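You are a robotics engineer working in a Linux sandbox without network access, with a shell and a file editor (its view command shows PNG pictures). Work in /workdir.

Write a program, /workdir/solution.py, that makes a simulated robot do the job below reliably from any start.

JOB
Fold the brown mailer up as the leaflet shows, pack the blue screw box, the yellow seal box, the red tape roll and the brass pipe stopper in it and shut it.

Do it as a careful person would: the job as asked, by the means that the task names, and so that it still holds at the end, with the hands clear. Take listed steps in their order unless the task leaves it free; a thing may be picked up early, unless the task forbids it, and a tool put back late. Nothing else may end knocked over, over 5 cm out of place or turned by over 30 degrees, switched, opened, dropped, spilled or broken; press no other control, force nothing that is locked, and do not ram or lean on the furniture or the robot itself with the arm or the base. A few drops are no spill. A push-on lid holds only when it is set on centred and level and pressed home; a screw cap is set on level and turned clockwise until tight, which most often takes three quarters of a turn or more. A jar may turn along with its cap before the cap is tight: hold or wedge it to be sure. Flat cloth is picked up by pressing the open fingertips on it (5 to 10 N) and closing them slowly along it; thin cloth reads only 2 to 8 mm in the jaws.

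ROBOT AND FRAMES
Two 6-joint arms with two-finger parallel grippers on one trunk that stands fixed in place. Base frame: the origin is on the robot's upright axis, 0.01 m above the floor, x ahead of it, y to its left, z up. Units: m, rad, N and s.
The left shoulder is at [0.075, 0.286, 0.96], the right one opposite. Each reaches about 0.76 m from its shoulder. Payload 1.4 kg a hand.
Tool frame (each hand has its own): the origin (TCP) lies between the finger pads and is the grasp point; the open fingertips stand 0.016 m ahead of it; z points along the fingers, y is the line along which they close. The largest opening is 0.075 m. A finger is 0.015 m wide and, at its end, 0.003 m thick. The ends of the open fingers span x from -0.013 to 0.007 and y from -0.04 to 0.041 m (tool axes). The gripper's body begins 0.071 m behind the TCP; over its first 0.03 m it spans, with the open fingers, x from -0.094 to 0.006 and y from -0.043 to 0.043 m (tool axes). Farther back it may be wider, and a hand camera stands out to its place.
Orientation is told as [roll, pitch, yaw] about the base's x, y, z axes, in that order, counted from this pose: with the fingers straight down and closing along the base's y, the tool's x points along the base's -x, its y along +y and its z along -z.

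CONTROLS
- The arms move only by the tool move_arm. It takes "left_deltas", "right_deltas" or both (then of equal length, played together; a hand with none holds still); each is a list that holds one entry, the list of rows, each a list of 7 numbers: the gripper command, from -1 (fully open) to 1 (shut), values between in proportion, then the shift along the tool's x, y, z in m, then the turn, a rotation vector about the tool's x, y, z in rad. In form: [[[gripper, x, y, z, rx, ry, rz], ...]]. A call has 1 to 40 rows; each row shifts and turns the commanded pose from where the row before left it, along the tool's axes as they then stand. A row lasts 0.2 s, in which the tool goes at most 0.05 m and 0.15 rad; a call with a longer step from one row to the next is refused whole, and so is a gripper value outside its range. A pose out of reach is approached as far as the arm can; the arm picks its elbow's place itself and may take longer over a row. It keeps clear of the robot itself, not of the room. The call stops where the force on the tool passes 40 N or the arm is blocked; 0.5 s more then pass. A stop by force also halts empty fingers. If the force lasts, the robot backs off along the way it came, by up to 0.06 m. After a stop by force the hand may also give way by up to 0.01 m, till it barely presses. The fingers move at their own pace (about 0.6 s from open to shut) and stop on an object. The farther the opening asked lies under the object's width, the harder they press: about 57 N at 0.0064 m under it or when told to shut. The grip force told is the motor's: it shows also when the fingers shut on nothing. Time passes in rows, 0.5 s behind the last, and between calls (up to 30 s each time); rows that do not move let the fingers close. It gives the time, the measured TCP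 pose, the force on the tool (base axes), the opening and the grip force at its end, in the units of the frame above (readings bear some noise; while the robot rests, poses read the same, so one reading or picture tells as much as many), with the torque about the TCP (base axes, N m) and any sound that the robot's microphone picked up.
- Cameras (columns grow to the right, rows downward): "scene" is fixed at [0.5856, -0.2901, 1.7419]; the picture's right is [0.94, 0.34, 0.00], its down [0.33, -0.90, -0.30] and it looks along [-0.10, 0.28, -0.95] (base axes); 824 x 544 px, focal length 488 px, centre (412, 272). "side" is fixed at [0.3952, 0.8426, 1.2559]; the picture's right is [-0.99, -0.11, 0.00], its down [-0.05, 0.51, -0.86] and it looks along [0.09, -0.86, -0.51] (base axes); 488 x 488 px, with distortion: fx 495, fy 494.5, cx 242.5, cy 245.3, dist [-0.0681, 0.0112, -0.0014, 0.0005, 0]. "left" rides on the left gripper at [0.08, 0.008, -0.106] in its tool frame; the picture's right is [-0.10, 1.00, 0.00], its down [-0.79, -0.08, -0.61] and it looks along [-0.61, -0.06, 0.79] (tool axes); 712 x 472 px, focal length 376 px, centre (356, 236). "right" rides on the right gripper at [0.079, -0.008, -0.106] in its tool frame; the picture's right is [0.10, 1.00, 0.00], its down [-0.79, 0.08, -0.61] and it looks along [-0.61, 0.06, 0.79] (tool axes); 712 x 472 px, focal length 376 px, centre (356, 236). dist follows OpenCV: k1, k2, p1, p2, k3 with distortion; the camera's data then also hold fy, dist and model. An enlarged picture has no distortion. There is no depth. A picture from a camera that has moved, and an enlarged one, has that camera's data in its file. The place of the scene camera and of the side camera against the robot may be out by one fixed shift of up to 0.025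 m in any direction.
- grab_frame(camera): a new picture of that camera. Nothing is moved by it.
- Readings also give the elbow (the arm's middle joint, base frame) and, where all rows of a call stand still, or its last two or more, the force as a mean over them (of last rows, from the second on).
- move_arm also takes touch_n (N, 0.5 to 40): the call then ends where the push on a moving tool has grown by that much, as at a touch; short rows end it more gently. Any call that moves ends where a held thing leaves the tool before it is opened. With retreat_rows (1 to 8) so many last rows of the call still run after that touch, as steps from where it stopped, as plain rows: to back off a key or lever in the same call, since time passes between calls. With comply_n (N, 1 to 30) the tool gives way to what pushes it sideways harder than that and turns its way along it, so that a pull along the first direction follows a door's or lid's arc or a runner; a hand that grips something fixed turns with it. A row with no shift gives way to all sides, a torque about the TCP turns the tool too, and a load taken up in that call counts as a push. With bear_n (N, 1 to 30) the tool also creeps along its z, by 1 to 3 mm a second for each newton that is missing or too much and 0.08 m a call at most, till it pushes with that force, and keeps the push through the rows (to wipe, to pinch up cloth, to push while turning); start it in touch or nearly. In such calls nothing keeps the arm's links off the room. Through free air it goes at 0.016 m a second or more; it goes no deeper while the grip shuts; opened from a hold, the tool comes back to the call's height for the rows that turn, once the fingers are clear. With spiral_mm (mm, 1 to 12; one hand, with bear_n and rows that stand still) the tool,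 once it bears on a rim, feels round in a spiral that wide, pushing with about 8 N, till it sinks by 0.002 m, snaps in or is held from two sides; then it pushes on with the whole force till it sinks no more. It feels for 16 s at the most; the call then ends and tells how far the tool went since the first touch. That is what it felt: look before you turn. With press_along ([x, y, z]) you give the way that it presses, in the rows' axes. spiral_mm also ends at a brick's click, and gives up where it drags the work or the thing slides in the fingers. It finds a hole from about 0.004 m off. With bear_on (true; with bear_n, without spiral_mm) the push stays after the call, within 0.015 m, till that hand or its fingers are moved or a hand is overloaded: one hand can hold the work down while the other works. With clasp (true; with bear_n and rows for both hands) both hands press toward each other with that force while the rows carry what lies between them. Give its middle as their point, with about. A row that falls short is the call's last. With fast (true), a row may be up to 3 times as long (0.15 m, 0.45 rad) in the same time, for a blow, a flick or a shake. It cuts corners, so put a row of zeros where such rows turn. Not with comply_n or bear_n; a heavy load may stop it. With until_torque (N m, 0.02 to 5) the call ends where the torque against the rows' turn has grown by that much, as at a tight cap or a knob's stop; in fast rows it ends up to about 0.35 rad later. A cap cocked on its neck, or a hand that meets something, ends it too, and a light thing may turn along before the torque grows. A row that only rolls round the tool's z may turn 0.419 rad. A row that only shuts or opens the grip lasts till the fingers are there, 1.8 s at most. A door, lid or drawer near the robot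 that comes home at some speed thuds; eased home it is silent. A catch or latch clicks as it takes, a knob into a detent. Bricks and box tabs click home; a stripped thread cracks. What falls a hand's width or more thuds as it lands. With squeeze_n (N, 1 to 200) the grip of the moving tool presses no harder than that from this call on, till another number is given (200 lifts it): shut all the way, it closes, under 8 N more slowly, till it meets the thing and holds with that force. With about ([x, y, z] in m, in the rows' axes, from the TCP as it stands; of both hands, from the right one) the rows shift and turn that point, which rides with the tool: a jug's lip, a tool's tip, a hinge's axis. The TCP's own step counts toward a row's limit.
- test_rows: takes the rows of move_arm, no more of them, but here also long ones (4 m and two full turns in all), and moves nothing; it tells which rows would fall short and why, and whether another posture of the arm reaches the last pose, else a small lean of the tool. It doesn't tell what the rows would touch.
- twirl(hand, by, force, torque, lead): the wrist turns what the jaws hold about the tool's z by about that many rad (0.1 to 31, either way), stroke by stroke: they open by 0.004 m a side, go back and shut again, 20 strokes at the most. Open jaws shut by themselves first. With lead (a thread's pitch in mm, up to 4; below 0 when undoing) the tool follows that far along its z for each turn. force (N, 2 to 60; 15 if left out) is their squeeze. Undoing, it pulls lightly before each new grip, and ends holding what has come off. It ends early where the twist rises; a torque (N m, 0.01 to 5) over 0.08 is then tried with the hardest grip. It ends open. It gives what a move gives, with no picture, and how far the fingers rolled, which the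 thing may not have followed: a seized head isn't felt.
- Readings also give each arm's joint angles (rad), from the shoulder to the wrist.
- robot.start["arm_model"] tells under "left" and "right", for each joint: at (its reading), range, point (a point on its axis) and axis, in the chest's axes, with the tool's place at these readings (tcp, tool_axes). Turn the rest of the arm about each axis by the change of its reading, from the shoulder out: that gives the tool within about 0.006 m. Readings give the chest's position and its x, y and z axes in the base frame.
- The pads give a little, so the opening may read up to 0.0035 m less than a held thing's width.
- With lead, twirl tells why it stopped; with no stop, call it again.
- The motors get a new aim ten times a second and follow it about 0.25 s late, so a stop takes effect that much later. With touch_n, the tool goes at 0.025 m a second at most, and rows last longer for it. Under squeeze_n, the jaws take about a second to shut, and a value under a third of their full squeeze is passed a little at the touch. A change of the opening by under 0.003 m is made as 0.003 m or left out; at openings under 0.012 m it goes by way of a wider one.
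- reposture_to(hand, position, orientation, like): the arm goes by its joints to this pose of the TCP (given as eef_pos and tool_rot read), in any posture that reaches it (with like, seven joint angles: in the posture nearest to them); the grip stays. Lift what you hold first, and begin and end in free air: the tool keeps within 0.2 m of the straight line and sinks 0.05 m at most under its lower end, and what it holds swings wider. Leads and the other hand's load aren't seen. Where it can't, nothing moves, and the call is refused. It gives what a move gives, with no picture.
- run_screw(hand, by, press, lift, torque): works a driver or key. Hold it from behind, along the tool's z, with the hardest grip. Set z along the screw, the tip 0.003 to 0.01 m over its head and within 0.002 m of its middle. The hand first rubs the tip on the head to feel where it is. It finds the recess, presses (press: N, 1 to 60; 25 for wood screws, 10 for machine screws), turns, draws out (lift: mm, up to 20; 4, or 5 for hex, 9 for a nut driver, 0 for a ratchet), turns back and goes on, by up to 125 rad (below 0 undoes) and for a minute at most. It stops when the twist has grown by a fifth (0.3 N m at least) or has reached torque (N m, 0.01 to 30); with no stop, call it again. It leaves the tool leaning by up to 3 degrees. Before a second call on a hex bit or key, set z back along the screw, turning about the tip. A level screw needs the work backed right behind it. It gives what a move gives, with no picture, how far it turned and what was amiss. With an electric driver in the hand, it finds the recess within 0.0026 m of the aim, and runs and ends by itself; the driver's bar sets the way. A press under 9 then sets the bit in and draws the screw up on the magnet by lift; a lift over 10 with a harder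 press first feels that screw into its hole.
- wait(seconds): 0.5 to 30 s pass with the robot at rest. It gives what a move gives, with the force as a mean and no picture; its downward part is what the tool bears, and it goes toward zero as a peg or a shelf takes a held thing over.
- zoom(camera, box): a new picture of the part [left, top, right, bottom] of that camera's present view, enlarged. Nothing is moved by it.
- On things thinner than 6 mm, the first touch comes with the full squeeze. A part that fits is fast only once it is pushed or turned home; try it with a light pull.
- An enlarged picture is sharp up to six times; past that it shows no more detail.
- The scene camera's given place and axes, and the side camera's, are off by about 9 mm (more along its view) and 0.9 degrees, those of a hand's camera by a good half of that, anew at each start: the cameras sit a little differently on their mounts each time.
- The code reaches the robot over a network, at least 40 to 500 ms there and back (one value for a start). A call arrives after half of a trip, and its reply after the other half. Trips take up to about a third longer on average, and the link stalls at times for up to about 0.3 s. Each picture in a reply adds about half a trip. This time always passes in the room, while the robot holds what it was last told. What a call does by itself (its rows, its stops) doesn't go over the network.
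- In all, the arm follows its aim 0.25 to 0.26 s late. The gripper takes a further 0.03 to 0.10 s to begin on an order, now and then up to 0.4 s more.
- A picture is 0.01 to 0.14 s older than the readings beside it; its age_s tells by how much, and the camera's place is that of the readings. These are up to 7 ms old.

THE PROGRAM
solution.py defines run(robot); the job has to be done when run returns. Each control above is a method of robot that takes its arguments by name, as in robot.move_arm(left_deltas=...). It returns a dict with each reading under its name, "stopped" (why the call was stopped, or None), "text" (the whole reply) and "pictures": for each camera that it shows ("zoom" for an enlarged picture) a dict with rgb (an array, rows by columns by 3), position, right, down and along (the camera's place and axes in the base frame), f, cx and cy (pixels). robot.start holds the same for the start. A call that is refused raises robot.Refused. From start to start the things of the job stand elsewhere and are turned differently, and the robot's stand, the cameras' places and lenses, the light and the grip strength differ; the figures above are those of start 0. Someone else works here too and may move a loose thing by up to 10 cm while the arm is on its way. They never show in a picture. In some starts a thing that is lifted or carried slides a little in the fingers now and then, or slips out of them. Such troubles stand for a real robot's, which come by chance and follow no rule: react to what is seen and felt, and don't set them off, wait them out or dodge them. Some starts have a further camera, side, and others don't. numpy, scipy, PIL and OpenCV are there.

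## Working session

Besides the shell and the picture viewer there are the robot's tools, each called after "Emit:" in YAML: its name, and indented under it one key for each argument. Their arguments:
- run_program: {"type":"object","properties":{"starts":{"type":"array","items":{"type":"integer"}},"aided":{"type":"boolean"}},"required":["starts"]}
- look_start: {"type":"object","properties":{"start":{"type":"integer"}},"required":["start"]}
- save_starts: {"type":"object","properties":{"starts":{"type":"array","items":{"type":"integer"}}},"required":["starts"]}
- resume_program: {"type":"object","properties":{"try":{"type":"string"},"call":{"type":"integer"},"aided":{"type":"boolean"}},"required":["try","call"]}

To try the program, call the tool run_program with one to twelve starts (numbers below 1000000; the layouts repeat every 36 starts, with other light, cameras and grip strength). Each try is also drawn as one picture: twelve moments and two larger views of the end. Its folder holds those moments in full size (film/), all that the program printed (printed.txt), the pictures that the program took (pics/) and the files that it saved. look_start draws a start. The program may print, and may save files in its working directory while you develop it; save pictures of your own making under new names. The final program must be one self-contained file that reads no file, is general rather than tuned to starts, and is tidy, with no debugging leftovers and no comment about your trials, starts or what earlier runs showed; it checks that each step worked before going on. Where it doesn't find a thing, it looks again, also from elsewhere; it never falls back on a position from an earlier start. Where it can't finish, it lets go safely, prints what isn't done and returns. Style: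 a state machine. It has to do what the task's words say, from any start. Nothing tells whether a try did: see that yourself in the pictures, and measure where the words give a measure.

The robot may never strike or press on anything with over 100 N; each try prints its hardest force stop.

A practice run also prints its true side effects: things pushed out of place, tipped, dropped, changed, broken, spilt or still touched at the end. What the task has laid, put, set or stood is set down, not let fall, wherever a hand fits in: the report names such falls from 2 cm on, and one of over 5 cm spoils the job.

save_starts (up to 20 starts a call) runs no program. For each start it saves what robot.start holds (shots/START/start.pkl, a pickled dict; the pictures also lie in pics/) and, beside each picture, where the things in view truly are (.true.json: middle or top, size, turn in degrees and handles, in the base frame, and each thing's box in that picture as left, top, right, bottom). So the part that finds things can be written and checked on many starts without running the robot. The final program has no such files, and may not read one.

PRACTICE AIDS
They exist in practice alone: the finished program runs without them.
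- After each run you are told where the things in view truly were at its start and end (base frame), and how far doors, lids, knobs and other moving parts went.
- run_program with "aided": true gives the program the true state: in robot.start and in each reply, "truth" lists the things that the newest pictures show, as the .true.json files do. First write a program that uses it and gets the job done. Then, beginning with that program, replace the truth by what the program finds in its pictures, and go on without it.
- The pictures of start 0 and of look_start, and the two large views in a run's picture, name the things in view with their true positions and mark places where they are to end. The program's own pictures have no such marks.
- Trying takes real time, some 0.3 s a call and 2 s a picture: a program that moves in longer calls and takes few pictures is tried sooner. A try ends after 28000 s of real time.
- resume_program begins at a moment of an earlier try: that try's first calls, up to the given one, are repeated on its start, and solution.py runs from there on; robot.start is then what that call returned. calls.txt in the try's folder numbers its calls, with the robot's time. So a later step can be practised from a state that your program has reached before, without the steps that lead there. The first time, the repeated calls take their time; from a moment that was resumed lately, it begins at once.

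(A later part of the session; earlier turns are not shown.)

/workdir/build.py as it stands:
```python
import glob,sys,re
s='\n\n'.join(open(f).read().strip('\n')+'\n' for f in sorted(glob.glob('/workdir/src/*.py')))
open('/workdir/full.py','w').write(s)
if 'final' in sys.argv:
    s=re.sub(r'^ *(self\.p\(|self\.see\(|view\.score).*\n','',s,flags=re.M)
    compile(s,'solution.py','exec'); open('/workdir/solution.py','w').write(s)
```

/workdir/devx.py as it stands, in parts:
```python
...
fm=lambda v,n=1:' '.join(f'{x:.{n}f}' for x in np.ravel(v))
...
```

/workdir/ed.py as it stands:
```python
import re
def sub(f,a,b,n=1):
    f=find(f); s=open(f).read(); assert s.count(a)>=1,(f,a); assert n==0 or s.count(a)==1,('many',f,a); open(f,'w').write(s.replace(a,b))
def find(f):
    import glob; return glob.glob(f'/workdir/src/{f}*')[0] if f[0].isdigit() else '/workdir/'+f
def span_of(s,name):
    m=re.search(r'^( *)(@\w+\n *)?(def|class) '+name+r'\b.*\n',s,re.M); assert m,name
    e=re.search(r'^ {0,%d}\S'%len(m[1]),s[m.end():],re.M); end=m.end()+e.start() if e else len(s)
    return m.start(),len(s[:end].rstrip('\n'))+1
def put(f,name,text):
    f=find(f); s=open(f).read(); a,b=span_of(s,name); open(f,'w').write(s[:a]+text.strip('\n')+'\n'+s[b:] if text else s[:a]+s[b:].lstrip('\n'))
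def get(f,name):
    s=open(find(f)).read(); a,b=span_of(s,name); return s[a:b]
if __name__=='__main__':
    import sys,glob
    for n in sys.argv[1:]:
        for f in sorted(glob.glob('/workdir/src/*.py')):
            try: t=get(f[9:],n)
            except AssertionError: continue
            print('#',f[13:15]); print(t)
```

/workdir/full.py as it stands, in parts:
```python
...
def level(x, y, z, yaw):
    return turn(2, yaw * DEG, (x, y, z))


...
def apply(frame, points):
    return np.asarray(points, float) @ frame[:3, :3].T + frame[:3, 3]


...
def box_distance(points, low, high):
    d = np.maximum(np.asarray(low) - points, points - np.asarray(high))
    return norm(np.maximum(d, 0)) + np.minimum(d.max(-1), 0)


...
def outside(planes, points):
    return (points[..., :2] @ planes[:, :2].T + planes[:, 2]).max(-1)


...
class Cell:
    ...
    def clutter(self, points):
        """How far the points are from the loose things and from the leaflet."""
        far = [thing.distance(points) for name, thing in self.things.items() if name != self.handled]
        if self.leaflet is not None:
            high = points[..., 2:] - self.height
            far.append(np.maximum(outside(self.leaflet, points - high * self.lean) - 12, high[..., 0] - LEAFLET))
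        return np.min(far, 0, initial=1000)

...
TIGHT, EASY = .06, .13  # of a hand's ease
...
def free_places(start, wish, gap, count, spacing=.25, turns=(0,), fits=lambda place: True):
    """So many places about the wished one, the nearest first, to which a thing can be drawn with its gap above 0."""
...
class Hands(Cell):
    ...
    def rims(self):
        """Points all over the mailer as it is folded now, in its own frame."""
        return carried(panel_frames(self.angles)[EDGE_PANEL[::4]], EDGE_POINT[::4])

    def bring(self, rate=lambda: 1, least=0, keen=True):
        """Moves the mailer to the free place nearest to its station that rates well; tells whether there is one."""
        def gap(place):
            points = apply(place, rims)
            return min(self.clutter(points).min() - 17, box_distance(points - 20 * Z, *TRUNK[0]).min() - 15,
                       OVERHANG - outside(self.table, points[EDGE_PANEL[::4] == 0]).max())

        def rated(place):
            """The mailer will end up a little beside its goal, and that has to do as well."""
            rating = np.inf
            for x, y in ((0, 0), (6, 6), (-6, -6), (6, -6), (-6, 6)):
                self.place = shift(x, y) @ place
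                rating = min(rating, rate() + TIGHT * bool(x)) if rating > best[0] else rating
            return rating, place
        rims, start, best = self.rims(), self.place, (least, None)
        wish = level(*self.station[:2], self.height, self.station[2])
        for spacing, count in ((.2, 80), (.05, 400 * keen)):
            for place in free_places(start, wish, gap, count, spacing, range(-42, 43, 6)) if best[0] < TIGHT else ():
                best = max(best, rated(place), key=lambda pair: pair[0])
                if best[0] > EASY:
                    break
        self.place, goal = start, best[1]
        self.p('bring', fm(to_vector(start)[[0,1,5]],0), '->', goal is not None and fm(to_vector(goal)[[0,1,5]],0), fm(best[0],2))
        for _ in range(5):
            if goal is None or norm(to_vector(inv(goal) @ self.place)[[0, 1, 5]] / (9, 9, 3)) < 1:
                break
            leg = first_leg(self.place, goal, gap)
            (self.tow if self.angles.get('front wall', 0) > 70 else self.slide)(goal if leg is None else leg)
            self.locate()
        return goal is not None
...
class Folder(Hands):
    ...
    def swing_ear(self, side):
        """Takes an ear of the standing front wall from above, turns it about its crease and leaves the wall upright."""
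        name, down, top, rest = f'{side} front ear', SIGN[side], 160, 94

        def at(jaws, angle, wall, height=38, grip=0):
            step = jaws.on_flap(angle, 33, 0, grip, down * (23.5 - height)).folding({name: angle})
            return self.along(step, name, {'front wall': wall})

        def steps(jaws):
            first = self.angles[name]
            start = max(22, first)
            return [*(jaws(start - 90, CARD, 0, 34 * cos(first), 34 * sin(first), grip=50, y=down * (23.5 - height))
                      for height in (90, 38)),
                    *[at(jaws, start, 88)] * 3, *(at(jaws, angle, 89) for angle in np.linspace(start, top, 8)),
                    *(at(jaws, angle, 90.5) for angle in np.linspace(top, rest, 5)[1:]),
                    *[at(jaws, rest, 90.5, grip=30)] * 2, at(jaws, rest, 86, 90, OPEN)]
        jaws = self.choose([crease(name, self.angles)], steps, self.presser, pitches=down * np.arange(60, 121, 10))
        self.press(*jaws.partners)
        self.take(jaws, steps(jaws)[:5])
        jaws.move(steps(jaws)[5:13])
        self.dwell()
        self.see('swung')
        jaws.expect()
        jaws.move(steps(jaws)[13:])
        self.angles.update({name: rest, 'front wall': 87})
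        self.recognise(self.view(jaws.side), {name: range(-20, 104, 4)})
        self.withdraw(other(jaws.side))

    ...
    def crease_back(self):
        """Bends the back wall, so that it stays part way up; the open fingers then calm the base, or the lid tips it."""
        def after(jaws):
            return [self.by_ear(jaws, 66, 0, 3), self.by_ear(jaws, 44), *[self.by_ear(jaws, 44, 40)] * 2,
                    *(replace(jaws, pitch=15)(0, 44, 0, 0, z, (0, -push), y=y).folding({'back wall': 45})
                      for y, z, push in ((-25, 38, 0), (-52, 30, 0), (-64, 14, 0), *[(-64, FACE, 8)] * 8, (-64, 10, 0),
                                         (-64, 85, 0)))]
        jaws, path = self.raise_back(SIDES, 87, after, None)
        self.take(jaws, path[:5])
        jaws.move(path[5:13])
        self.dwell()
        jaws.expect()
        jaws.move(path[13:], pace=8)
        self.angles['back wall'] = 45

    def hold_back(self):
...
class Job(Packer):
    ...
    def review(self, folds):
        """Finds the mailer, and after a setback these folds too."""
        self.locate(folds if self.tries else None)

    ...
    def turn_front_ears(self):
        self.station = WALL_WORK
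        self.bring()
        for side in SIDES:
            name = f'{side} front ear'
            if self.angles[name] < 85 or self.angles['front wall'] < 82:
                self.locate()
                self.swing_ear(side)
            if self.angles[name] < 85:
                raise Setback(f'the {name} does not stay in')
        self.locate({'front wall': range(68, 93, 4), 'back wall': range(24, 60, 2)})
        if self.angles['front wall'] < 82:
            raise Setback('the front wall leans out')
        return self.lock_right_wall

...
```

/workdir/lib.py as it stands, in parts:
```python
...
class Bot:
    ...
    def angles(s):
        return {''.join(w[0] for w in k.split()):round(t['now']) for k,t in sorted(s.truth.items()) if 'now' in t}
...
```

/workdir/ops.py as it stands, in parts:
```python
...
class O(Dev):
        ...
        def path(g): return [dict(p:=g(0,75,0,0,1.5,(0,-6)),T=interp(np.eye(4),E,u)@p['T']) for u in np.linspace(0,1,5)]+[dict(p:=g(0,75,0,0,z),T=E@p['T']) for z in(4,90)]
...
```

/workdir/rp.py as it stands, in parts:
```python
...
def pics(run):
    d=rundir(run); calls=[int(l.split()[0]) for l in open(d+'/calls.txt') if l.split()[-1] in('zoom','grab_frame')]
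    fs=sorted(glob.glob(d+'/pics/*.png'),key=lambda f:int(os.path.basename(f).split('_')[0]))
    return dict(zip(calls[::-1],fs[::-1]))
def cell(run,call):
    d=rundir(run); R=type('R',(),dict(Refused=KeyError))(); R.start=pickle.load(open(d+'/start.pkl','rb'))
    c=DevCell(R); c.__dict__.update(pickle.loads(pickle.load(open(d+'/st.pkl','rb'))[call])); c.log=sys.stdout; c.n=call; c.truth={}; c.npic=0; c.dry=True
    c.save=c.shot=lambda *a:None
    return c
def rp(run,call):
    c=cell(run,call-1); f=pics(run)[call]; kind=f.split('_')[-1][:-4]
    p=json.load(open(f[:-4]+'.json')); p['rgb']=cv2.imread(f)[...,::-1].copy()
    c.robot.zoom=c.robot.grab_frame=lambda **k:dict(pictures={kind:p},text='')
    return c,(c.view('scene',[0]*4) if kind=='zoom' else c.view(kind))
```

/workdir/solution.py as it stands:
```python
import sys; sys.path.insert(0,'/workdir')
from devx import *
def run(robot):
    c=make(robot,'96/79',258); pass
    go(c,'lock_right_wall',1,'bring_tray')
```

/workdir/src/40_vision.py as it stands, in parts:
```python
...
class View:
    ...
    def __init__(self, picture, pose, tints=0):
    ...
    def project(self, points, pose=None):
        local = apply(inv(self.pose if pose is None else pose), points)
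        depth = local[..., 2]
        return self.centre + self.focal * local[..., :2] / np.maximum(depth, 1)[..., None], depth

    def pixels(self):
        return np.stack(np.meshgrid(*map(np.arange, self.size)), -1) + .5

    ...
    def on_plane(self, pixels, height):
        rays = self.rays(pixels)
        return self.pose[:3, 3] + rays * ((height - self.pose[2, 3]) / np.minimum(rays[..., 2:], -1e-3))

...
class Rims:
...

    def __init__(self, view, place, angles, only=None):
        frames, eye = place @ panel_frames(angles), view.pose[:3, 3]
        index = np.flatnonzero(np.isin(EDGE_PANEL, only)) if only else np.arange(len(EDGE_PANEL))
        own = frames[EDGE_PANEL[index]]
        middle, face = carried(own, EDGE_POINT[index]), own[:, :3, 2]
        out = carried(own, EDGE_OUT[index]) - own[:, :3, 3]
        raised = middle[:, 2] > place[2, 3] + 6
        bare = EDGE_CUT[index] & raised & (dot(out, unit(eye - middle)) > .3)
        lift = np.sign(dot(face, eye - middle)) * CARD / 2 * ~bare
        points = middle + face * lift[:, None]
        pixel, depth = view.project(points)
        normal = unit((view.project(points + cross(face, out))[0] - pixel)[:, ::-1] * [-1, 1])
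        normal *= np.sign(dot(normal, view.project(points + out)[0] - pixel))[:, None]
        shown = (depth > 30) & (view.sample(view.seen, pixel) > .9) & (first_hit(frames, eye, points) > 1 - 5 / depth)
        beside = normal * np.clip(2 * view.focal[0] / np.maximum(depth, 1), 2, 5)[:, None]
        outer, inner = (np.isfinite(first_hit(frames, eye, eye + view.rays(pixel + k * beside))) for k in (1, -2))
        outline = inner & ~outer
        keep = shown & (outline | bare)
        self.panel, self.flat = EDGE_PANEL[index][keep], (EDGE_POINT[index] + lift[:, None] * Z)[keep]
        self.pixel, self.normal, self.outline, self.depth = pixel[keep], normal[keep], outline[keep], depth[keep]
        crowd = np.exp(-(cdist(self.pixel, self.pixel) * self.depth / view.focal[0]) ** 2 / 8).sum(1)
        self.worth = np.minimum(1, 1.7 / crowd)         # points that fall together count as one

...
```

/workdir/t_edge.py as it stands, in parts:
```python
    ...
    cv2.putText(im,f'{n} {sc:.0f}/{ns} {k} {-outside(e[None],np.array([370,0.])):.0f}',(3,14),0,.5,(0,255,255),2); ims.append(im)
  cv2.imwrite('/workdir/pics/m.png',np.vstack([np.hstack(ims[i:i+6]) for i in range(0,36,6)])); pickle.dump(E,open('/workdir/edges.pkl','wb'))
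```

```bash
cd /workdir && grep -n "Rims(" src/*.py *.py | grep -v "^full\|^solution" | cut -c1-120; python3 - <<'E'
from ed import *
sub('40',"def __init__(self, view, place, angles, only=None):","def __init__(self, view, place, angles):")
sub('40',"        index = np.flatnonzero(np.isin(EDGE_PANEL, only)) if only else np.arange(len(EDGE_PANEL))\n","")
s=get('40','Rims').replace('[index]',''); put('40','Rims',s)
sub('70',"{name: range(-20, 104, 4)})","{name: range(40, 104, 4)})")
sub('70',"        self.angles['back wall'] = 45\n","        self.angles.update({'back wall': 45, f'{\"left\" if jaws.local[0, 3] < 0 else \"right\"} back ear': 90})\n")
sub('90',"""        self.station = WALL_WORK
        self.bring()
""","""        self.station = WALL_WORK
        self.review({f'{side} front ear': range(-20, 104, 4) for side in SIDES})
        self.bring()
""")
E
grep -h "bw=[34]" runs/09[56]*/log.txt | head -0; for r in runs/096_*; do grep -A1 "== .*crease_back" -A12 $r/log.txt | grep -m1 choose; grep -m1 swung $r/log.txt; done; ./sl 096_start82 stand_flaps 40
```

```text
src/40_vision.py:190:        rims = Rims(view, place, {**angles, name: angle})
src/40_vision.py:211:        rims = Rims(view, *state(v))
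t_vis.py:5:    im=view.rgb.copy(); im[view.seen<.5]=im[view.seen<.5]//2+np.uint8([0,0,60]); r=Rims(view,place,angles)
choose left -1 -31 -90 80 0 ease 0.25
S42 c260 swung fw88 lfe158 rbe99 rfe-11 riw23 @-4 9 -1 y1 t0
choose left -1 -31 -90 80 0 ease 0.14
S41 c245 swung fw88 lfe160 rbe100 rfe-13 riw23 @-14 1 -2 y2 t0
choose left -1 -31 90 80 0 ease 0.17
S51 c304 swung lbe95 lfe158 rfe-12 riw24 @-11 -9 -0 y2 t0
choose left -1 -31 90 80 0 ease 0.09
S37 c236 swung fw88 lbe97 lfe160 rbe88 rfe-10 riw24 @12 8 -3 y-1 t0
choose left -1 -31 90 80 0 ease 0.14
S41 c293 swung fw88 lbe99 lfe160 rbe88 rfe-11 riw23 @9 11 -2 y-2 t0
choose left -1 -35 90 80 0 ease 0.14
S37 c227 swung fw88 lbe95 lfe159 rfe-11 riw24 @-1 6 0 y1 t0
   at crease_back_wall crease_back raise_back choose choose within_reach
choose left -1 -31 -90 80 0 ease 0.05
S39 c245 swung lfe160 rbe99 rfe-12 riw24 @-3 -9 1 y1 t0
== 160 stand_flaps
V22 c162 0.99/585 d -1 2 -2 0 | fw25 lbe22 liw23
choose left 1 -14 -90 80 0 ease 0.18
S23 c169 bent fw25 lbe166 liw23 rbe25 @23 -1 -0 y-2 t0
V24 c171 0.92/200 d 9 0 -2 -0 lbe=100/19.405962557173105 | fw25 lbe99 liw23 rbe25
V25 c173 0.99/559 d 2 -1 2 0 | fw25 lbe99 liw23
bring 348 86 -56 -> False 0.08
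choose left -1 14 55 -56 0 ease 0.06
S26 c180 bent fw147 lbe99 lfe-24 rbe25 rfe-24 riw24 @13 2 -1 y-2 t0
V27 c182 0.87/148 d 1 1 1 -0 fw=86/15.700380250964592 | fw87 lbe99 lfe-10 rbe25 rfe-10 riw24
V28 c184 0.99/635 d -2 2 -2 0 | fw87 lbe99 lfe-10 liw23
bring 350 89 -56 -> False 0.06
choose right -1 28 90 80 0 ease 0.04
S29 c191 bent fw86 lbe99 rbe169 rfe-10 riw24 @3 -4 -0 y-4 t0
V30 c193 0.91/150 d -16 -2 0 -1 rbe=102/19.276049222080676 | fw86 lbe99 rbe102 rfe-10 riw24
== 193 crease_back_wall
V31 c195 0.99/631 d -1 -1 -0 -0 | fw86 lbe99 lfe-10 liw23
bring 338 102 -57 -> False 0.02
!! 195 the hands do not reach the work
   at crease_back_wall crease_back raise_back choose choose within_reach
S32 c196 failed fw86 lbe99 lfe-10 liw23 @14 0 -0 y-3 t0
== 196 crease_back_wall
V33 c197 0.99/631 d 0 0 0 0 | fw86 lbe99 lfe-10 liw23
bring 338 102 -57 -> False 0.02
!! 197 the hands do not reach the work
   at crease_back_wall crease_back raise_back choose choose within_reach
S34 c198 failed fw86 lbe99 lfe-10 liw23 @14 0 -0 y-3 t0
== 198 crease_back_wall
V35 c199 0.99/629 d 0 -0 0 -0 | fw86 lbe99 lfe-10 liw23
bring 338 102 -57 -> False 0.02
!! 199 the hands do not reach the work
   at crease_back_wall crease_back raise_back choose choose within_reach
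S36 c200 failed fw86 lbe99 lfe-10 liw23 @14 0 -0 y-3 t0
== 200 crease_back_wall
V37 c201 0.98/627 d 0 0 -0 0 | fw86 lbe99 lfe-10 liw23
bring 338 102 -57 -> False 0.02
!! 201 the hands do not reach the work
   at crease_back_wall crease_back raise_back choose choose within_reach
S38 c202 failed fw86 lbe99 lfe-10 liw23 @14 0 -0 y-3 t0
```

```bash
cd /workdir && python3 - <<'E'
from ed import *
sub('70',"        self.angles.update({'back wall': 45, f'{\"left\" if jaws.local[0, 3] < 0 else \"right\"} back ear': 90})\n","        self.angles['back wall'] = 45\n")
E
python3 build.py; cat rp.py; cat dbg.py; cat plan36.py; python3 ed.py find_leaflet fence outside
```

```text
"""c,v=rp(run,call): the cell just before a picture call of a run, and that view; c.tr = truth"""
import sys; sys.path.insert(0,'/workdir')
from devx import *
import glob
from model import sheet
def pics(run):
    d=rundir(run); calls=[int(l.split()[0]) for l in open(d+'/calls.txt') if l.split()[-1] in('zoom','grab_frame')]
    fs=sorted(glob.glob(d+'/pics/*.png'),key=lambda f:int(os.path.basename(f).split('_')[0]))
    return dict(zip(calls[::-1],fs[::-1]))
def cell(run,call):
    d=rundir(run); R=type('R',(),dict(Refused=KeyError))(); R.start=pickle.load(open(d+'/start.pkl','rb'))
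    c=DevCell(R); c.__dict__.update(pickle.loads(pickle.load(open(d+'/st.pkl','rb'))[call])); c.log=sys.stdout; c.n=call; c.truth={}; c.npic=0; c.dry=True
    c.save=c.shot=lambda *a:None
    return c
def rp(run,call):
    c=cell(run,call-1); f=pics(run)[call]; kind=f.split('_')[-1][:-4]
    p=json.load(open(f[:-4]+'.json')); p['rgb']=cv2.imread(f)[...,::-1].copy()
    c.robot.zoom=c.robot.grab_frame=lambda **k:dict(pictures={kind:p},text='')
    return c,(c.view('scene',[0]*4) if kind=='zoom' else c.view(kind))
import sys; sys.path.insert(0,'/workdir')
from dry import *
import t_room,io
def load(n,state):
    c=t_room.cell(n,DevCell); c.setup(); f=Fake(); f.start=c.robot.start; c.robot=f; c.dry=True
    c.__dict__.update(pickle.load(open(f'/tmp/dry/{n}_{state}.pkl','rb'))); f.attach(c); c.survey=lambda k:None; return c
"""offline feasibility of the whole job: plan36.py "starts" [first state] [last state] [v]"""
import sys; sys.path.insert(0,'/workdir')
from dry import *
import t_room,io,traceback
from multiprocessing import Pool
ROOMS=pickle.load(open('/workdir/rooms.pkl','rb'))
def one(n):
    t=time.time(); c=t_room.cell(n,DevCell); c.setup(); f=Fake(); f.start=c.robot.start; c.robot=f; c.dry=True
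    T=t_room.truth(n); tray,c.leaflet,pts=ROOMS[n]; c.things={TRAY:tray}; c.lean=unit(pts.mean(0)-c.place[:3,3])/2; c.table=fence(np.r_[apply(c.place,EDGE_POINT),tray.outline(),pts])
    for k in GOODS: c.things[k]=Lying(level(*np.array(T[k]['centre'][:2])*1000,c.height+2.6,T[k]['yaw']),np.array(KINDS[k].size,float),KINDS[k].rounding)
    r=np.random.default_rng(n+int(os.environ.get('SEED',0)))
    for a in c.arms.values(): a.offset=r.normal(0,1.8,6).clip(-4,4)*DEG
    first=sys.argv[2] if len(sys.argv)>2 else 'centre_blank'; last=sys.argv[3] if len(sys.argv)>3 else ''
    if first!='centre_blank':
        try: c.__dict__.update(pickle.load(open(f'/tmp/dry/{n}_{first}.pkl','rb')))
        except FileNotFoundError: return f'{n}: no state'
    f.attach(c); c.log=io.StringIO(); c.survey=lambda k:None; state=getattr(c,first); res='ok'
    try:
        while state:
            pickle.dump({k:v for k,v in c.__dict__.items() if k not in('robot','log','survey')},open(f'/tmp/dry/{n}_{state.__name__}.pkl','wb'))
            if state.__name__==last: break
            c.p('==',state.__name__); state=state()
    except Setback as e: res=f'FAIL {state.__name__}/{[x.name for x in traceback.extract_tb(e.__traceback__)][2:]}: {e}'
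    L=c.log.getvalue(); open(f'/tmp/dry/{n}.log','w').write(L)
    if 'v' in sys.argv: print(L)
    out=[]
    for l in L.split('\n'):
        w=l.split()
        if l.startswith('=='): st=''.join(x[0] for x in w[1].split('_'))
        if l.startswith('bring') and w[1:4]!=w[5:8]: out.append(st+':'+','.join(w[5:8]))
        if l.startswith('tray'): out.append('T'+','.join(w[4:7])[:-3])
    return f'{n}: {res} {time.time()-t:.0f}s '+' '.join(out)
if __name__=='__main__':
    with Pool(2) as p:
        for r in p.imap(one,eval(sys.argv[1])): print(r,flush=True)
# 40
def find_leaflet(view, place):
    """Points on the table around the largest printed area with brown drawings that is not the blank, or None."""
    ground = view.on_plane(view.pixels(), place[2, 3])
    known = (panel_at(apply(inv(place), ground)) >= 0) | (view.fresh > .2) | (view.seen < .5)
    ink = (cv2.morphologyEx(view.light, cv2.MORPH_BLACKHAT, disc(7)) > .12) > cv2.dilate(np.uint8(known), disc(25))
    printed = cv2.morphologyEx(cv2.morphologyEx(np.uint8(ink), cv2.MORPH_CLOSE, disc(35)), cv2.MORPH_OPEN, disc(21))
    drawn = ((view.card > .6) & (view.light > np.median(view.light) - .8)
             & (cv2.morphologyEx(view.light, cv2.MORPH_BLACKHAT, np.ones((41, 41))) > .3))
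    labels = ndimage.label(printed)[0]
    counts = np.bincount(labels[drawn], minlength=2)[1:]
    return ground[labels == counts.argmax() + 1] if counts.max() > 400 else None

# 10
def fence(points):
    """The half planes that bound the convex hull of these points in x and y."""
    return ConvexHull(points[:, :2], qhull_options='QJ').equations

# 10
def outside(planes, points):
    return (points[..., :2] @ planes[:, :2].T + planes[:, 2]).max(-1)
```

```bash
cd /workdir && cat > room.py <<'E'
"""room.py RUN CALL: draws fences on the start's scene picture"""
import sys; sys.path.insert(0,'/workdir')
from rp import *
c=cell(sys.argv[1],int(sys.argv[2])); P=pics(sys.argv[1])
k=[k for k,f in P.items() if 'scene' in f and k<=int(sys.argv[2])][0]; _,v=rp(sys.argv[1],k)
g=v.on_plane(v.pixels(),c.height); im=v.rgb.copy()
for m,col in ((abs(outside(c.table,g))<2,(255,0,0)),(abs(outside(c.table,g)-OVERHANG)<1,(255,120,0)),(abs(c.clutter(g)-17)<2,(0,0,255))): im[m]=col
for p in v.project(apply(c.place,c.rims()))[0]: cv2.circle(im,p.astype(int).tolist(),1,(0,255,0),-1)
for x in range(200,601,100):
    for y in range(-100,301,100): cv2.putText(im,f'{x//100},{y//100}',v.project(np.array([x,y,c.height]))[0].astype(int).tolist(),0,.3,(255,0,255))
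cv2.imwrite('pics/m.png',cv2.resize(im[:420,100:650,::-1],None,fx=2,fy=2))
E
python3 room.py 96/82 195
```

```text
(no output)
```

View /workdir/pics/m.png

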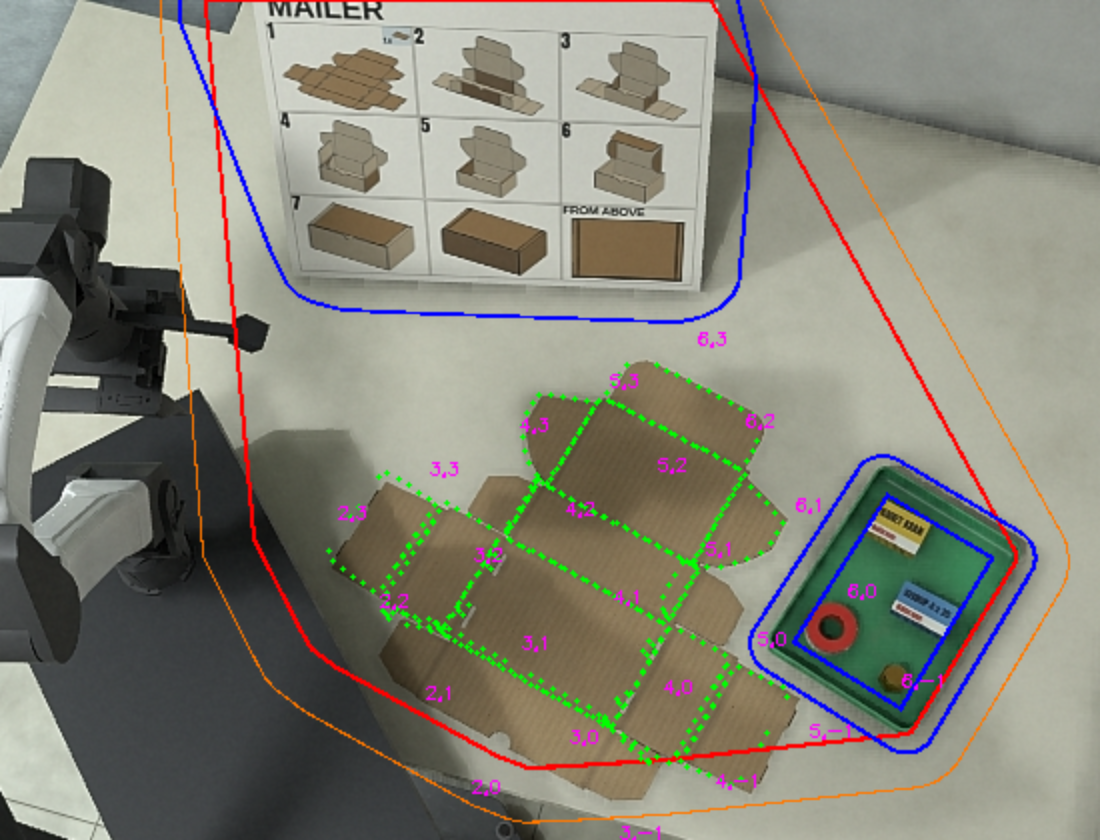

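```bash
cd /workdir && cat > /tmp/a.py <<'E'
import sys; sys.path.insert(0,'/workdir')
from rp import *
c=cell('96/82',195); print([fm(a.offset/DEG) for a in c.arms.values()])
sys.argv.append('o'); c.bring=lambda *a:False
try: c.crease_back()
except Setback as e: print(e)
rims=c.rims()
def gap(place):
    points=apply(place,rims)
    return min(c.clutter(points).min()-17,box_distance(points-20*Z,*TRUNK[0]).min()-15,OVERHANG-outside(c.table,points[EDGE_PANEL[::4]==0]).max())
for yaw in (-20,-32,-44,-56,-68,-80,-92):
    print(yaw,*[f"y{y}:{max([x for x in range(250,460,5) if gap(level(x,y,c.height,yaw))>=0],default=0)}" for y in range(40,240,20)])
E
python3 /tmp/a.py
```

```text
['-2.1 -0.4 0.3 2.8 1.4 1.8', '3.1 -0.7 -0.8 -2.4 1.4 -1.5']
   opt left -1 -27 -90 80 0 lee 0.41(J4+@1o) trunk -17 oth -17 clut 115 card -2:T/53@12 q 10 123 37 101 48 3 129 40 103 58
   opt left -1 -47 -90 80 0 lee -0.02(J4+@1o) trunk -17 oth -17 clut 47 card 7:llw/21@2 q 10 123 37 101 48 3 129 40 103 58
   opt left -1 -43 -90 80 0 lee 0.08(J4+@1o) trunk -21 oth -21 clut 59 card 14:l/22@8 q 10 123 37 101 48 3 129 40 103 58
   opt left -1 -39 -90 80 0 lee 0.16(J4+@1o) trunk -23 oth -23 clut 72 card 19:lbe/38@20 q 10 123 37 101 48 3 129 40 103 58
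   opt left -1 -35 -90 80 0 lee 0.25(J4+@1o) trunk -25 oth -25 clut 86 card 19:lbe/38@20 q 10 123 37 101 48 3 129 40 103 58
   opt left -1 -31 -90 80 0 lee 0.33(J4+@1o) trunk -26 oth -26 clut 100 card 10:T/53@12 q 10 123 37 101 48 3 129 40 103 58
   opt left -1 -51 -90 80 0 lee -0.11(J4+@1o) trunk -13 oth -13 clut 35 card -1:llw/21@8 q 10 123 37 101 48 3 129 40 103 58
   opt left 1 -27 90 80 0 lee -0.16(J6-@5o) trunk 52 oth 52 clut 58 card -14:T/21@12 q 38 88 50 104 -106 35 90 53 105 -98
the hands do not reach the work
-20 y40:0 y60:0 y80:0 y100:0 y120:0 y140:0 y160:0 y180:0 y200:0 y220:0
-32 y40:0 y60:0 y80:0 y100:0 y120:0 y140:0 y160:0 y180:0 y200:0 y220:0
-44 y40:330 y60:0 y80:0 y100:0 y120:0 y140:0 y160:0 y180:0 y200:0 y220:0
-56 y40:0 y60:335 y80:355 y100:345 y120:335 y140:325 y160:325 y180:0 y200:0 y220:0
-68 y40:0 y60:0 y80:0 y100:325 y120:365 y140:370 y160:365 y180:330 y200:0 y220:0
-80 y40:0 y60:0 y80:0 y100:0 y120:290 y140:325 y160:365 y180:385 y200:350 y220:315
-92 y40:0 y60:0 y80:0 y100:0 y120:275 y140:290 y160:310 y180:345 y200:380 y220:355
```

```bash
cd /workdir && cat > /tmp/a.py <<'E'
import sys; sys.path.insert(0,'/workdir')
from rp import *
c=cell('96/82',195)
plans=[]
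def wr(plan): plans.append(plan); raise Setback
c.within_reach=wr
try: c.crease_back()
except Setback as e: pass
rims=c.rims()
def gap(place):
    points=apply(place,rims)
    return min(c.clutter(points).min()-17,box_distance(points-20*Z,*TRUNK[0]).min()-15,OVERHANG-outside(c.table,points[EDGE_PANEL[::4]==0]).max())
for need in (0,-12):
  for yaw in (-44,-50,-56,-62,-68,-80,-92):
    o=[]
    for y in range(40,240,20):
        x=max([x for x in range(300,460,5) if gap(level(x,y,c.height,yaw))>=need],default=0)
        if x: c.place=level(x,y,c.height,yaw); j=plans[0](); o.append(f'{x},{y}:{j.ease:.2f}{j.side[0]}{"LR"[int(j.local[0,3]>0)]}{j.pitch}')
    print(yaw,*o)
E
python3 /tmp/a.py; grep -A3 "crease_back" /tmp/dry/10.log
```

```text
-44 330,40:-0.03lR-43
-50 345,40:-0.05lR-31 340,60:-0.03lR-31 330,80:-0.01lR-27
-56 335,60:-0.12lL-51 355,80:-0.03lL-43 345,100:-0.07lL-47 335,120:-0.13lL-27 325,140:-0.10lR-27 325,160:-0.10lR-27
-62 330,80:-0.16lL-27 365,100:0.01lL-35 355,120:-0.04lL-39 345,140:-0.08lL-27 345,160:-0.08lL-27 310,180:-0.04lR-31
-68 325,100:-0.17lL-27 365,120:0.02lL-31 370,140:-0.02lL-31 365,160:-0.00lL-31 330,180:-0.12lL-27
-80 325,140:-0.08lL-27 365,160:-1.11lL-27 385,180:-1.26rL-27 350,200:-0.10lL-27 315,220:-0.05lR-27
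-92 310,160:-0.07lL-27 345,180:-1.17lL-27 380,200:-1.25rL-27 355,220:-1.25rL-27
-44 345,40:-0.03lR-39 330,60:0.08lR-31 320,80:0.20lR-31 315,120:0.23lR-31 340,140:0.05lR-31 330,160:0.12lR-31
-50 365,40:0.05lL-47 355,60:-0.01lL-47 345,80:-0.03lR-27 335,100:-0.05lR-27 325,120:0.02lR-31 330,140:-0.02lR-31 335,160:-0.10lL-51
-56 325,40:-0.01lR-27 360,60:-0.00lL-43 370,80:0.05lL-39 360,100:0.00lL-43 345,120:-0.07lL-47 340,140:-0.10lL-47 350,160:-0.05lL-43 315,180:0.01lR-31
-62 320,60:-0.21lL-31 355,80:-0.04lL-39 380,100:0.07lL-31 370,120:0.04lL-31 360,140:-0.00lL-27 355,160:-0.03lL-27 335,180:-0.11lL-27 300,200:0.05lR-31
-68 315,80:-0.22lL-31 350,100:-0.05lL-27 390,120:-0.02lL-27 380,140:-0.10lL-27 375,160:-0.10lL-27 355,180:-0.00lL-27 320,200:-0.05lR-27
-80 315,120:-0.15lL-27 350,140:-0.10lL-27 390,160:-1.26rL-27 410,180:-1.26rL-27 375,200:-1.25rL-27 340,220:-0.03lL-27
-92 305,140:-0.09lL-27 335,160:-1.07lL-27 370,180:-1.25rL-27 405,200:-1.25rL-27 380,220:-1.25rL-27
```

```bash
cd /workdir && python3 - <<'E'
from ed import *
sub('60',"self.clutter(points).min() - 17,","self.clutter(points).min() - margin,")
sub('60',"""        for spacing, count in ((.2, 80), (.05, 400 * keen)):
            for place in free_places(start, wish, gap, count, spacing, range(-42, 43, 6)) if best[0] < TIGHT else ():
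                best = max(best, rated(place), key=lambda pair: pair[0])
                if best[0] > EASY:
                    break
""","""        for spacing, count, margin in ((.2, 80, 17), (.06, 500, 5))[:1 + keen]:
            for place in free_places(start, wish, gap, count, spacing, range(-42, 43, 6)):
                best = max(best, rated(place), key=lambda pair: pair[0])
                if best[0] > EASY:
                    break
            if best[0] >= TIGHT:
                break
""")
E
python3 build.py; (for s in 100 200 300; do SEED=$s OMP_NUM_THREADS=1 python3 plan36.py "range(36)"; done > /tmp/plan.txt 2>&1 &) ; sed -n '/== .* pack_goods/,$p' runs/096_start83/log.txt | grep -v "^ lag\|travel err" | cut -c1-210 | head -62
```

```text
== 366 pack_goods
V58 c367 0.84/269 d 0 -0 0 -0 | 
grip blue screw box right 38 32 56 33.8 -0.0 4.7 2.4 -0 d 1 -4 0
S59 c378 set [-44.  23.   0.] 2  @-0 -5 1 y-0 t0 blue:-45 19 10/1/0
V60 c380 0.84/269 d 0 -0 0 -0 | 
grip yellow seal box right 38 36 52 38.0 0.4 2.8 1.2 -0 d 2 -1 0
S61 c391 set [42. 25.  0.] 3 rwt88 @-0 -5 1 y-0 t0 blue:-45 19 10/1/0 yellow:41 22 10/0/0
V62 c393 0.84/269 d -0 0 0 0 | 
grip red tape roll right 22 47 47 47.5 0.9 4.0 1.9 0 d -1 -1 0
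S63 c404 set [  0.  -22.5   0. ] 3 rwt88 @-0 -5 1 y-0 t0 blue:-45 19 10/1/0 yellow:41 22 10/0/0 red:-1 -25 10/-18/0
V64 c406 0.84/269 d -0 0 -0 0 | 
grip brass pipe stopper right 30 25 25 28.1 -0.1 1.6 0.7 0 d 2 -4 0
  c414 heard thud
  c414 STOP stopped in row 19 (right hand): the held thing left the tool; the commanded pose is now the measured one
!! 414 stopped in row 19 (right hand): the held thing left the tool; the commanded pose is now the measured one
   at pack_goods settle pack lay travel send send
S65 c415 failed riw92 rwt88 @-0 -5 1 y-0 t0 blue:-45 19 10/1/0 yellow:41 22 10/0/0 red:-1 -25 10/-18/0 brass:70 -12 12/1/0
== 418 pack_goods
V66 c419 0.84/266 d 0 -1 -0 -0 | 
== 447 return_tray
tray 544 -110 -> 657 -146 right 20 0.24
== 455 fold_right_wing
V67 c456 0.85/266 d -0 0 0 0 | 
bring 369 92 -96 -> 370 50 -80 0.20
tow 1 left 0 0.49
V68 c463 0.88/335 d 0 1 -0 -0 | lwt88
choose right 1 -48 82 57 108 ease 0.21 | -1 20 -55 -56
S69 c468 sweep lwt88 riw92 rlw172 rwt88 @-2 -8 1 y0 t0 blue:-45 20 10/1/0 yellow:41 23 10/0/0 red:-1 -25 10/-18/0 brass:70 -12 12/0/0
== 472 fold_tuck
V70 c475 0.87/328 d -1 -3 -0 -0 | lwt88
choose right -1 46 45 57 175 ease 0.22 | -1 30 -55 -56
S71 c482 tuck lwt88 rlw102 rwt88 tf77 @-3 -7 1 y0 t0 blue:-44 20 10/1/0 yellow:42 23 10/0/0 red:-1 -25 10/-18/0 brass:70 -11 12/0/0
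== 486 shut_box
V72 c488 0.74/315 d 1 0 0 -0 | lwt88 tf44
bring 371 50 -80 -> 360 50 -98 0.21
tow 1 left 0 0.44
V73 c495 0.71/247 d -2 1 -0 1 | lwt88 tf44
choose left -1 48 -82 57 108 ease 0.22 | 1 -20 55 -56 | -1 44 25 57
S74 c500 sweep llw172 lwt88 riw92 rwt88 tf43 @-2 -9 1 y0 t0 blue:-45 20 10/1/0 yellow:41 23 10/0/0 red:-1 -25 10/-18/0 brass:70 -11 12/1/0
tuck -1 44 0.22
S75 c508 V llw172 lwt88 l3 riw92 rlw102 rwt88 tf115 @1 -5 2 y2 t1 blue:-45 20 9/1/1 yellow:41 23 9/0/1 red:-2 -25 10/-18/1 brass:70 -12 12/0/1
!! 508 the right hand does not hold what it should
   at shut_box shut_lid expect
S76 c510 failed llw172 lwt88 l3 riw92 rlw102 rwt88 tf115 @1 -5 2 y2 t1 blue:-45 20 9/1/1 yellow:41 23 9/0/1 red:-2 -25 10/-18/1 brass:70 -12 12/0/1
== 516 shut_box
V77 c517 0.76/236 d -18 6 -0 -9 l=4/52.38507886139184 llw=73/2.1151806973164575 | llw103 lwt88 tf57
choose left -1 48 -82 53 108 ease 0.24 | 1 -20 55 -56 | -1 36 25 48
S78 c522 sweep llw172 lwt88 l4 riw92 rwt87 tf57 @1 -7 1 y-1 t0 blue:-42 15 10/2/0 yellow:43 21 10/0/0 red:3 -29 10/-16/0 brass:72 -13 12/0/0
tuck -1 36 0.25
S79 c530 V llw172 lwt88 l6 riw92 rlw102 rwt87 tf115 @5 -2 1 y2 t0 blue:-43 15 10/3/0 yellow:43 22 10/1/0 red:3 -30 10/-16/0 brass:72 -13 12/0/0
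!! 530 the right hand does not hold what it should
   at shut_box shut_lid expect
S80 c532 failed llw172 lwt88 l6 riw92 rlw102 rwt87 tf115 @5 -2 1 y2 t0 blue:-43 15 10/3/0 yellow:43 22 10/1/0 red:3 -30 10/-16/0 brass:72 -13 12/0/0
== 538 shut_box
V81 c539 0.79/252 d -3 -2 -0 -1 l=4/19.150663246282182 llw=73/2.1290424058402566 | llw103 lwt88 tf55
choose left -1 48 -82 53 108 ease 0.24 | 1 -20 55 -56 | -1 36 25 49
S82 c544 sweep llw172 lwt88 l4 riw92 rlw102 rwt87 tf56 @0 -9 1 y-0 t0 blue:-43 11 10/3/0 yellow:43 21 10/1/0 red:3 -29 10/-18/0 brass:71 -14 12/0/0
tuck -1 36 0.25
S83 c552 V llw172 lwt88 l7 riw92 rlw102 rwt87 tf115 @2 -4 1 y2 t0 blue:-43 10 10/4/0 yellow:42 21 10/1/0 red:3 -30 10/-17/0 brass:71 -15 12/0/0
!! 552 the right hand does not hold what it should
   at shut_box shut_lid expect
S84 c554 failed llw172 lwt88 l7 riw92 rlw102 rwt87 tf115 @2 -4 1 y2 t0 blue:-43 10 10/4/0 yellow:42 21 10/1/0 red:3 -30 10/-17/0 brass:71 -15 12/0/0
```

```bash
cd /workdir && ls && wc -l src/*.py && grep -c ok /tmp/plan.txt; grep FAIL /tmp/plan.txt | head -20
```

```text
__pycache__
ang.py
bodyfit.py
build.py
cal33.pkl
calfit.py
crop.py
dbg.py
dev.py
devx.py
dry.py
ed.py
edges.pkl
feas.py
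flex.pkl
flexfit.py
fr
full.py
fz.py
gfit.py
gfit2.py
guard.pkl
guard0.pkl
kin.py
lay.py
lg
lib.py
m1.py
m2.py
m3.py
m4.py
m5.py
m6.py
m7.py
m8.py
maps.py
maps2.py
model.py
mont.py
old_lid.txt
ops.py
p36
pic.py
pics
plan36.py
pnp.py
pnp5.pkl
prim.py
rect.py
room.py
rooms.pkl
rp.py
rs
runs
search.py
shots
sl
solution.py
src
src_v11
src_v12
src_v7
st.py
start0
stt.py
t_edge.py
t_lid.py
t_room.py
t_things.py
t_vis.py
tab.py
tab2.py
tips.py
top.py
top2.py
tr.py
v.py
   121 src/10_geometry.py
   150 src/20_arm.py
   141 src/30_mailer.py
    61 src/35_things.py
   306 src/40_vision.py
   322 src/50_cell.py
   377 src/60_hands.py
   389 src/70_folding.py
   188 src/80_packing.py
   192 src/90_job.py
  2247 total
0
```

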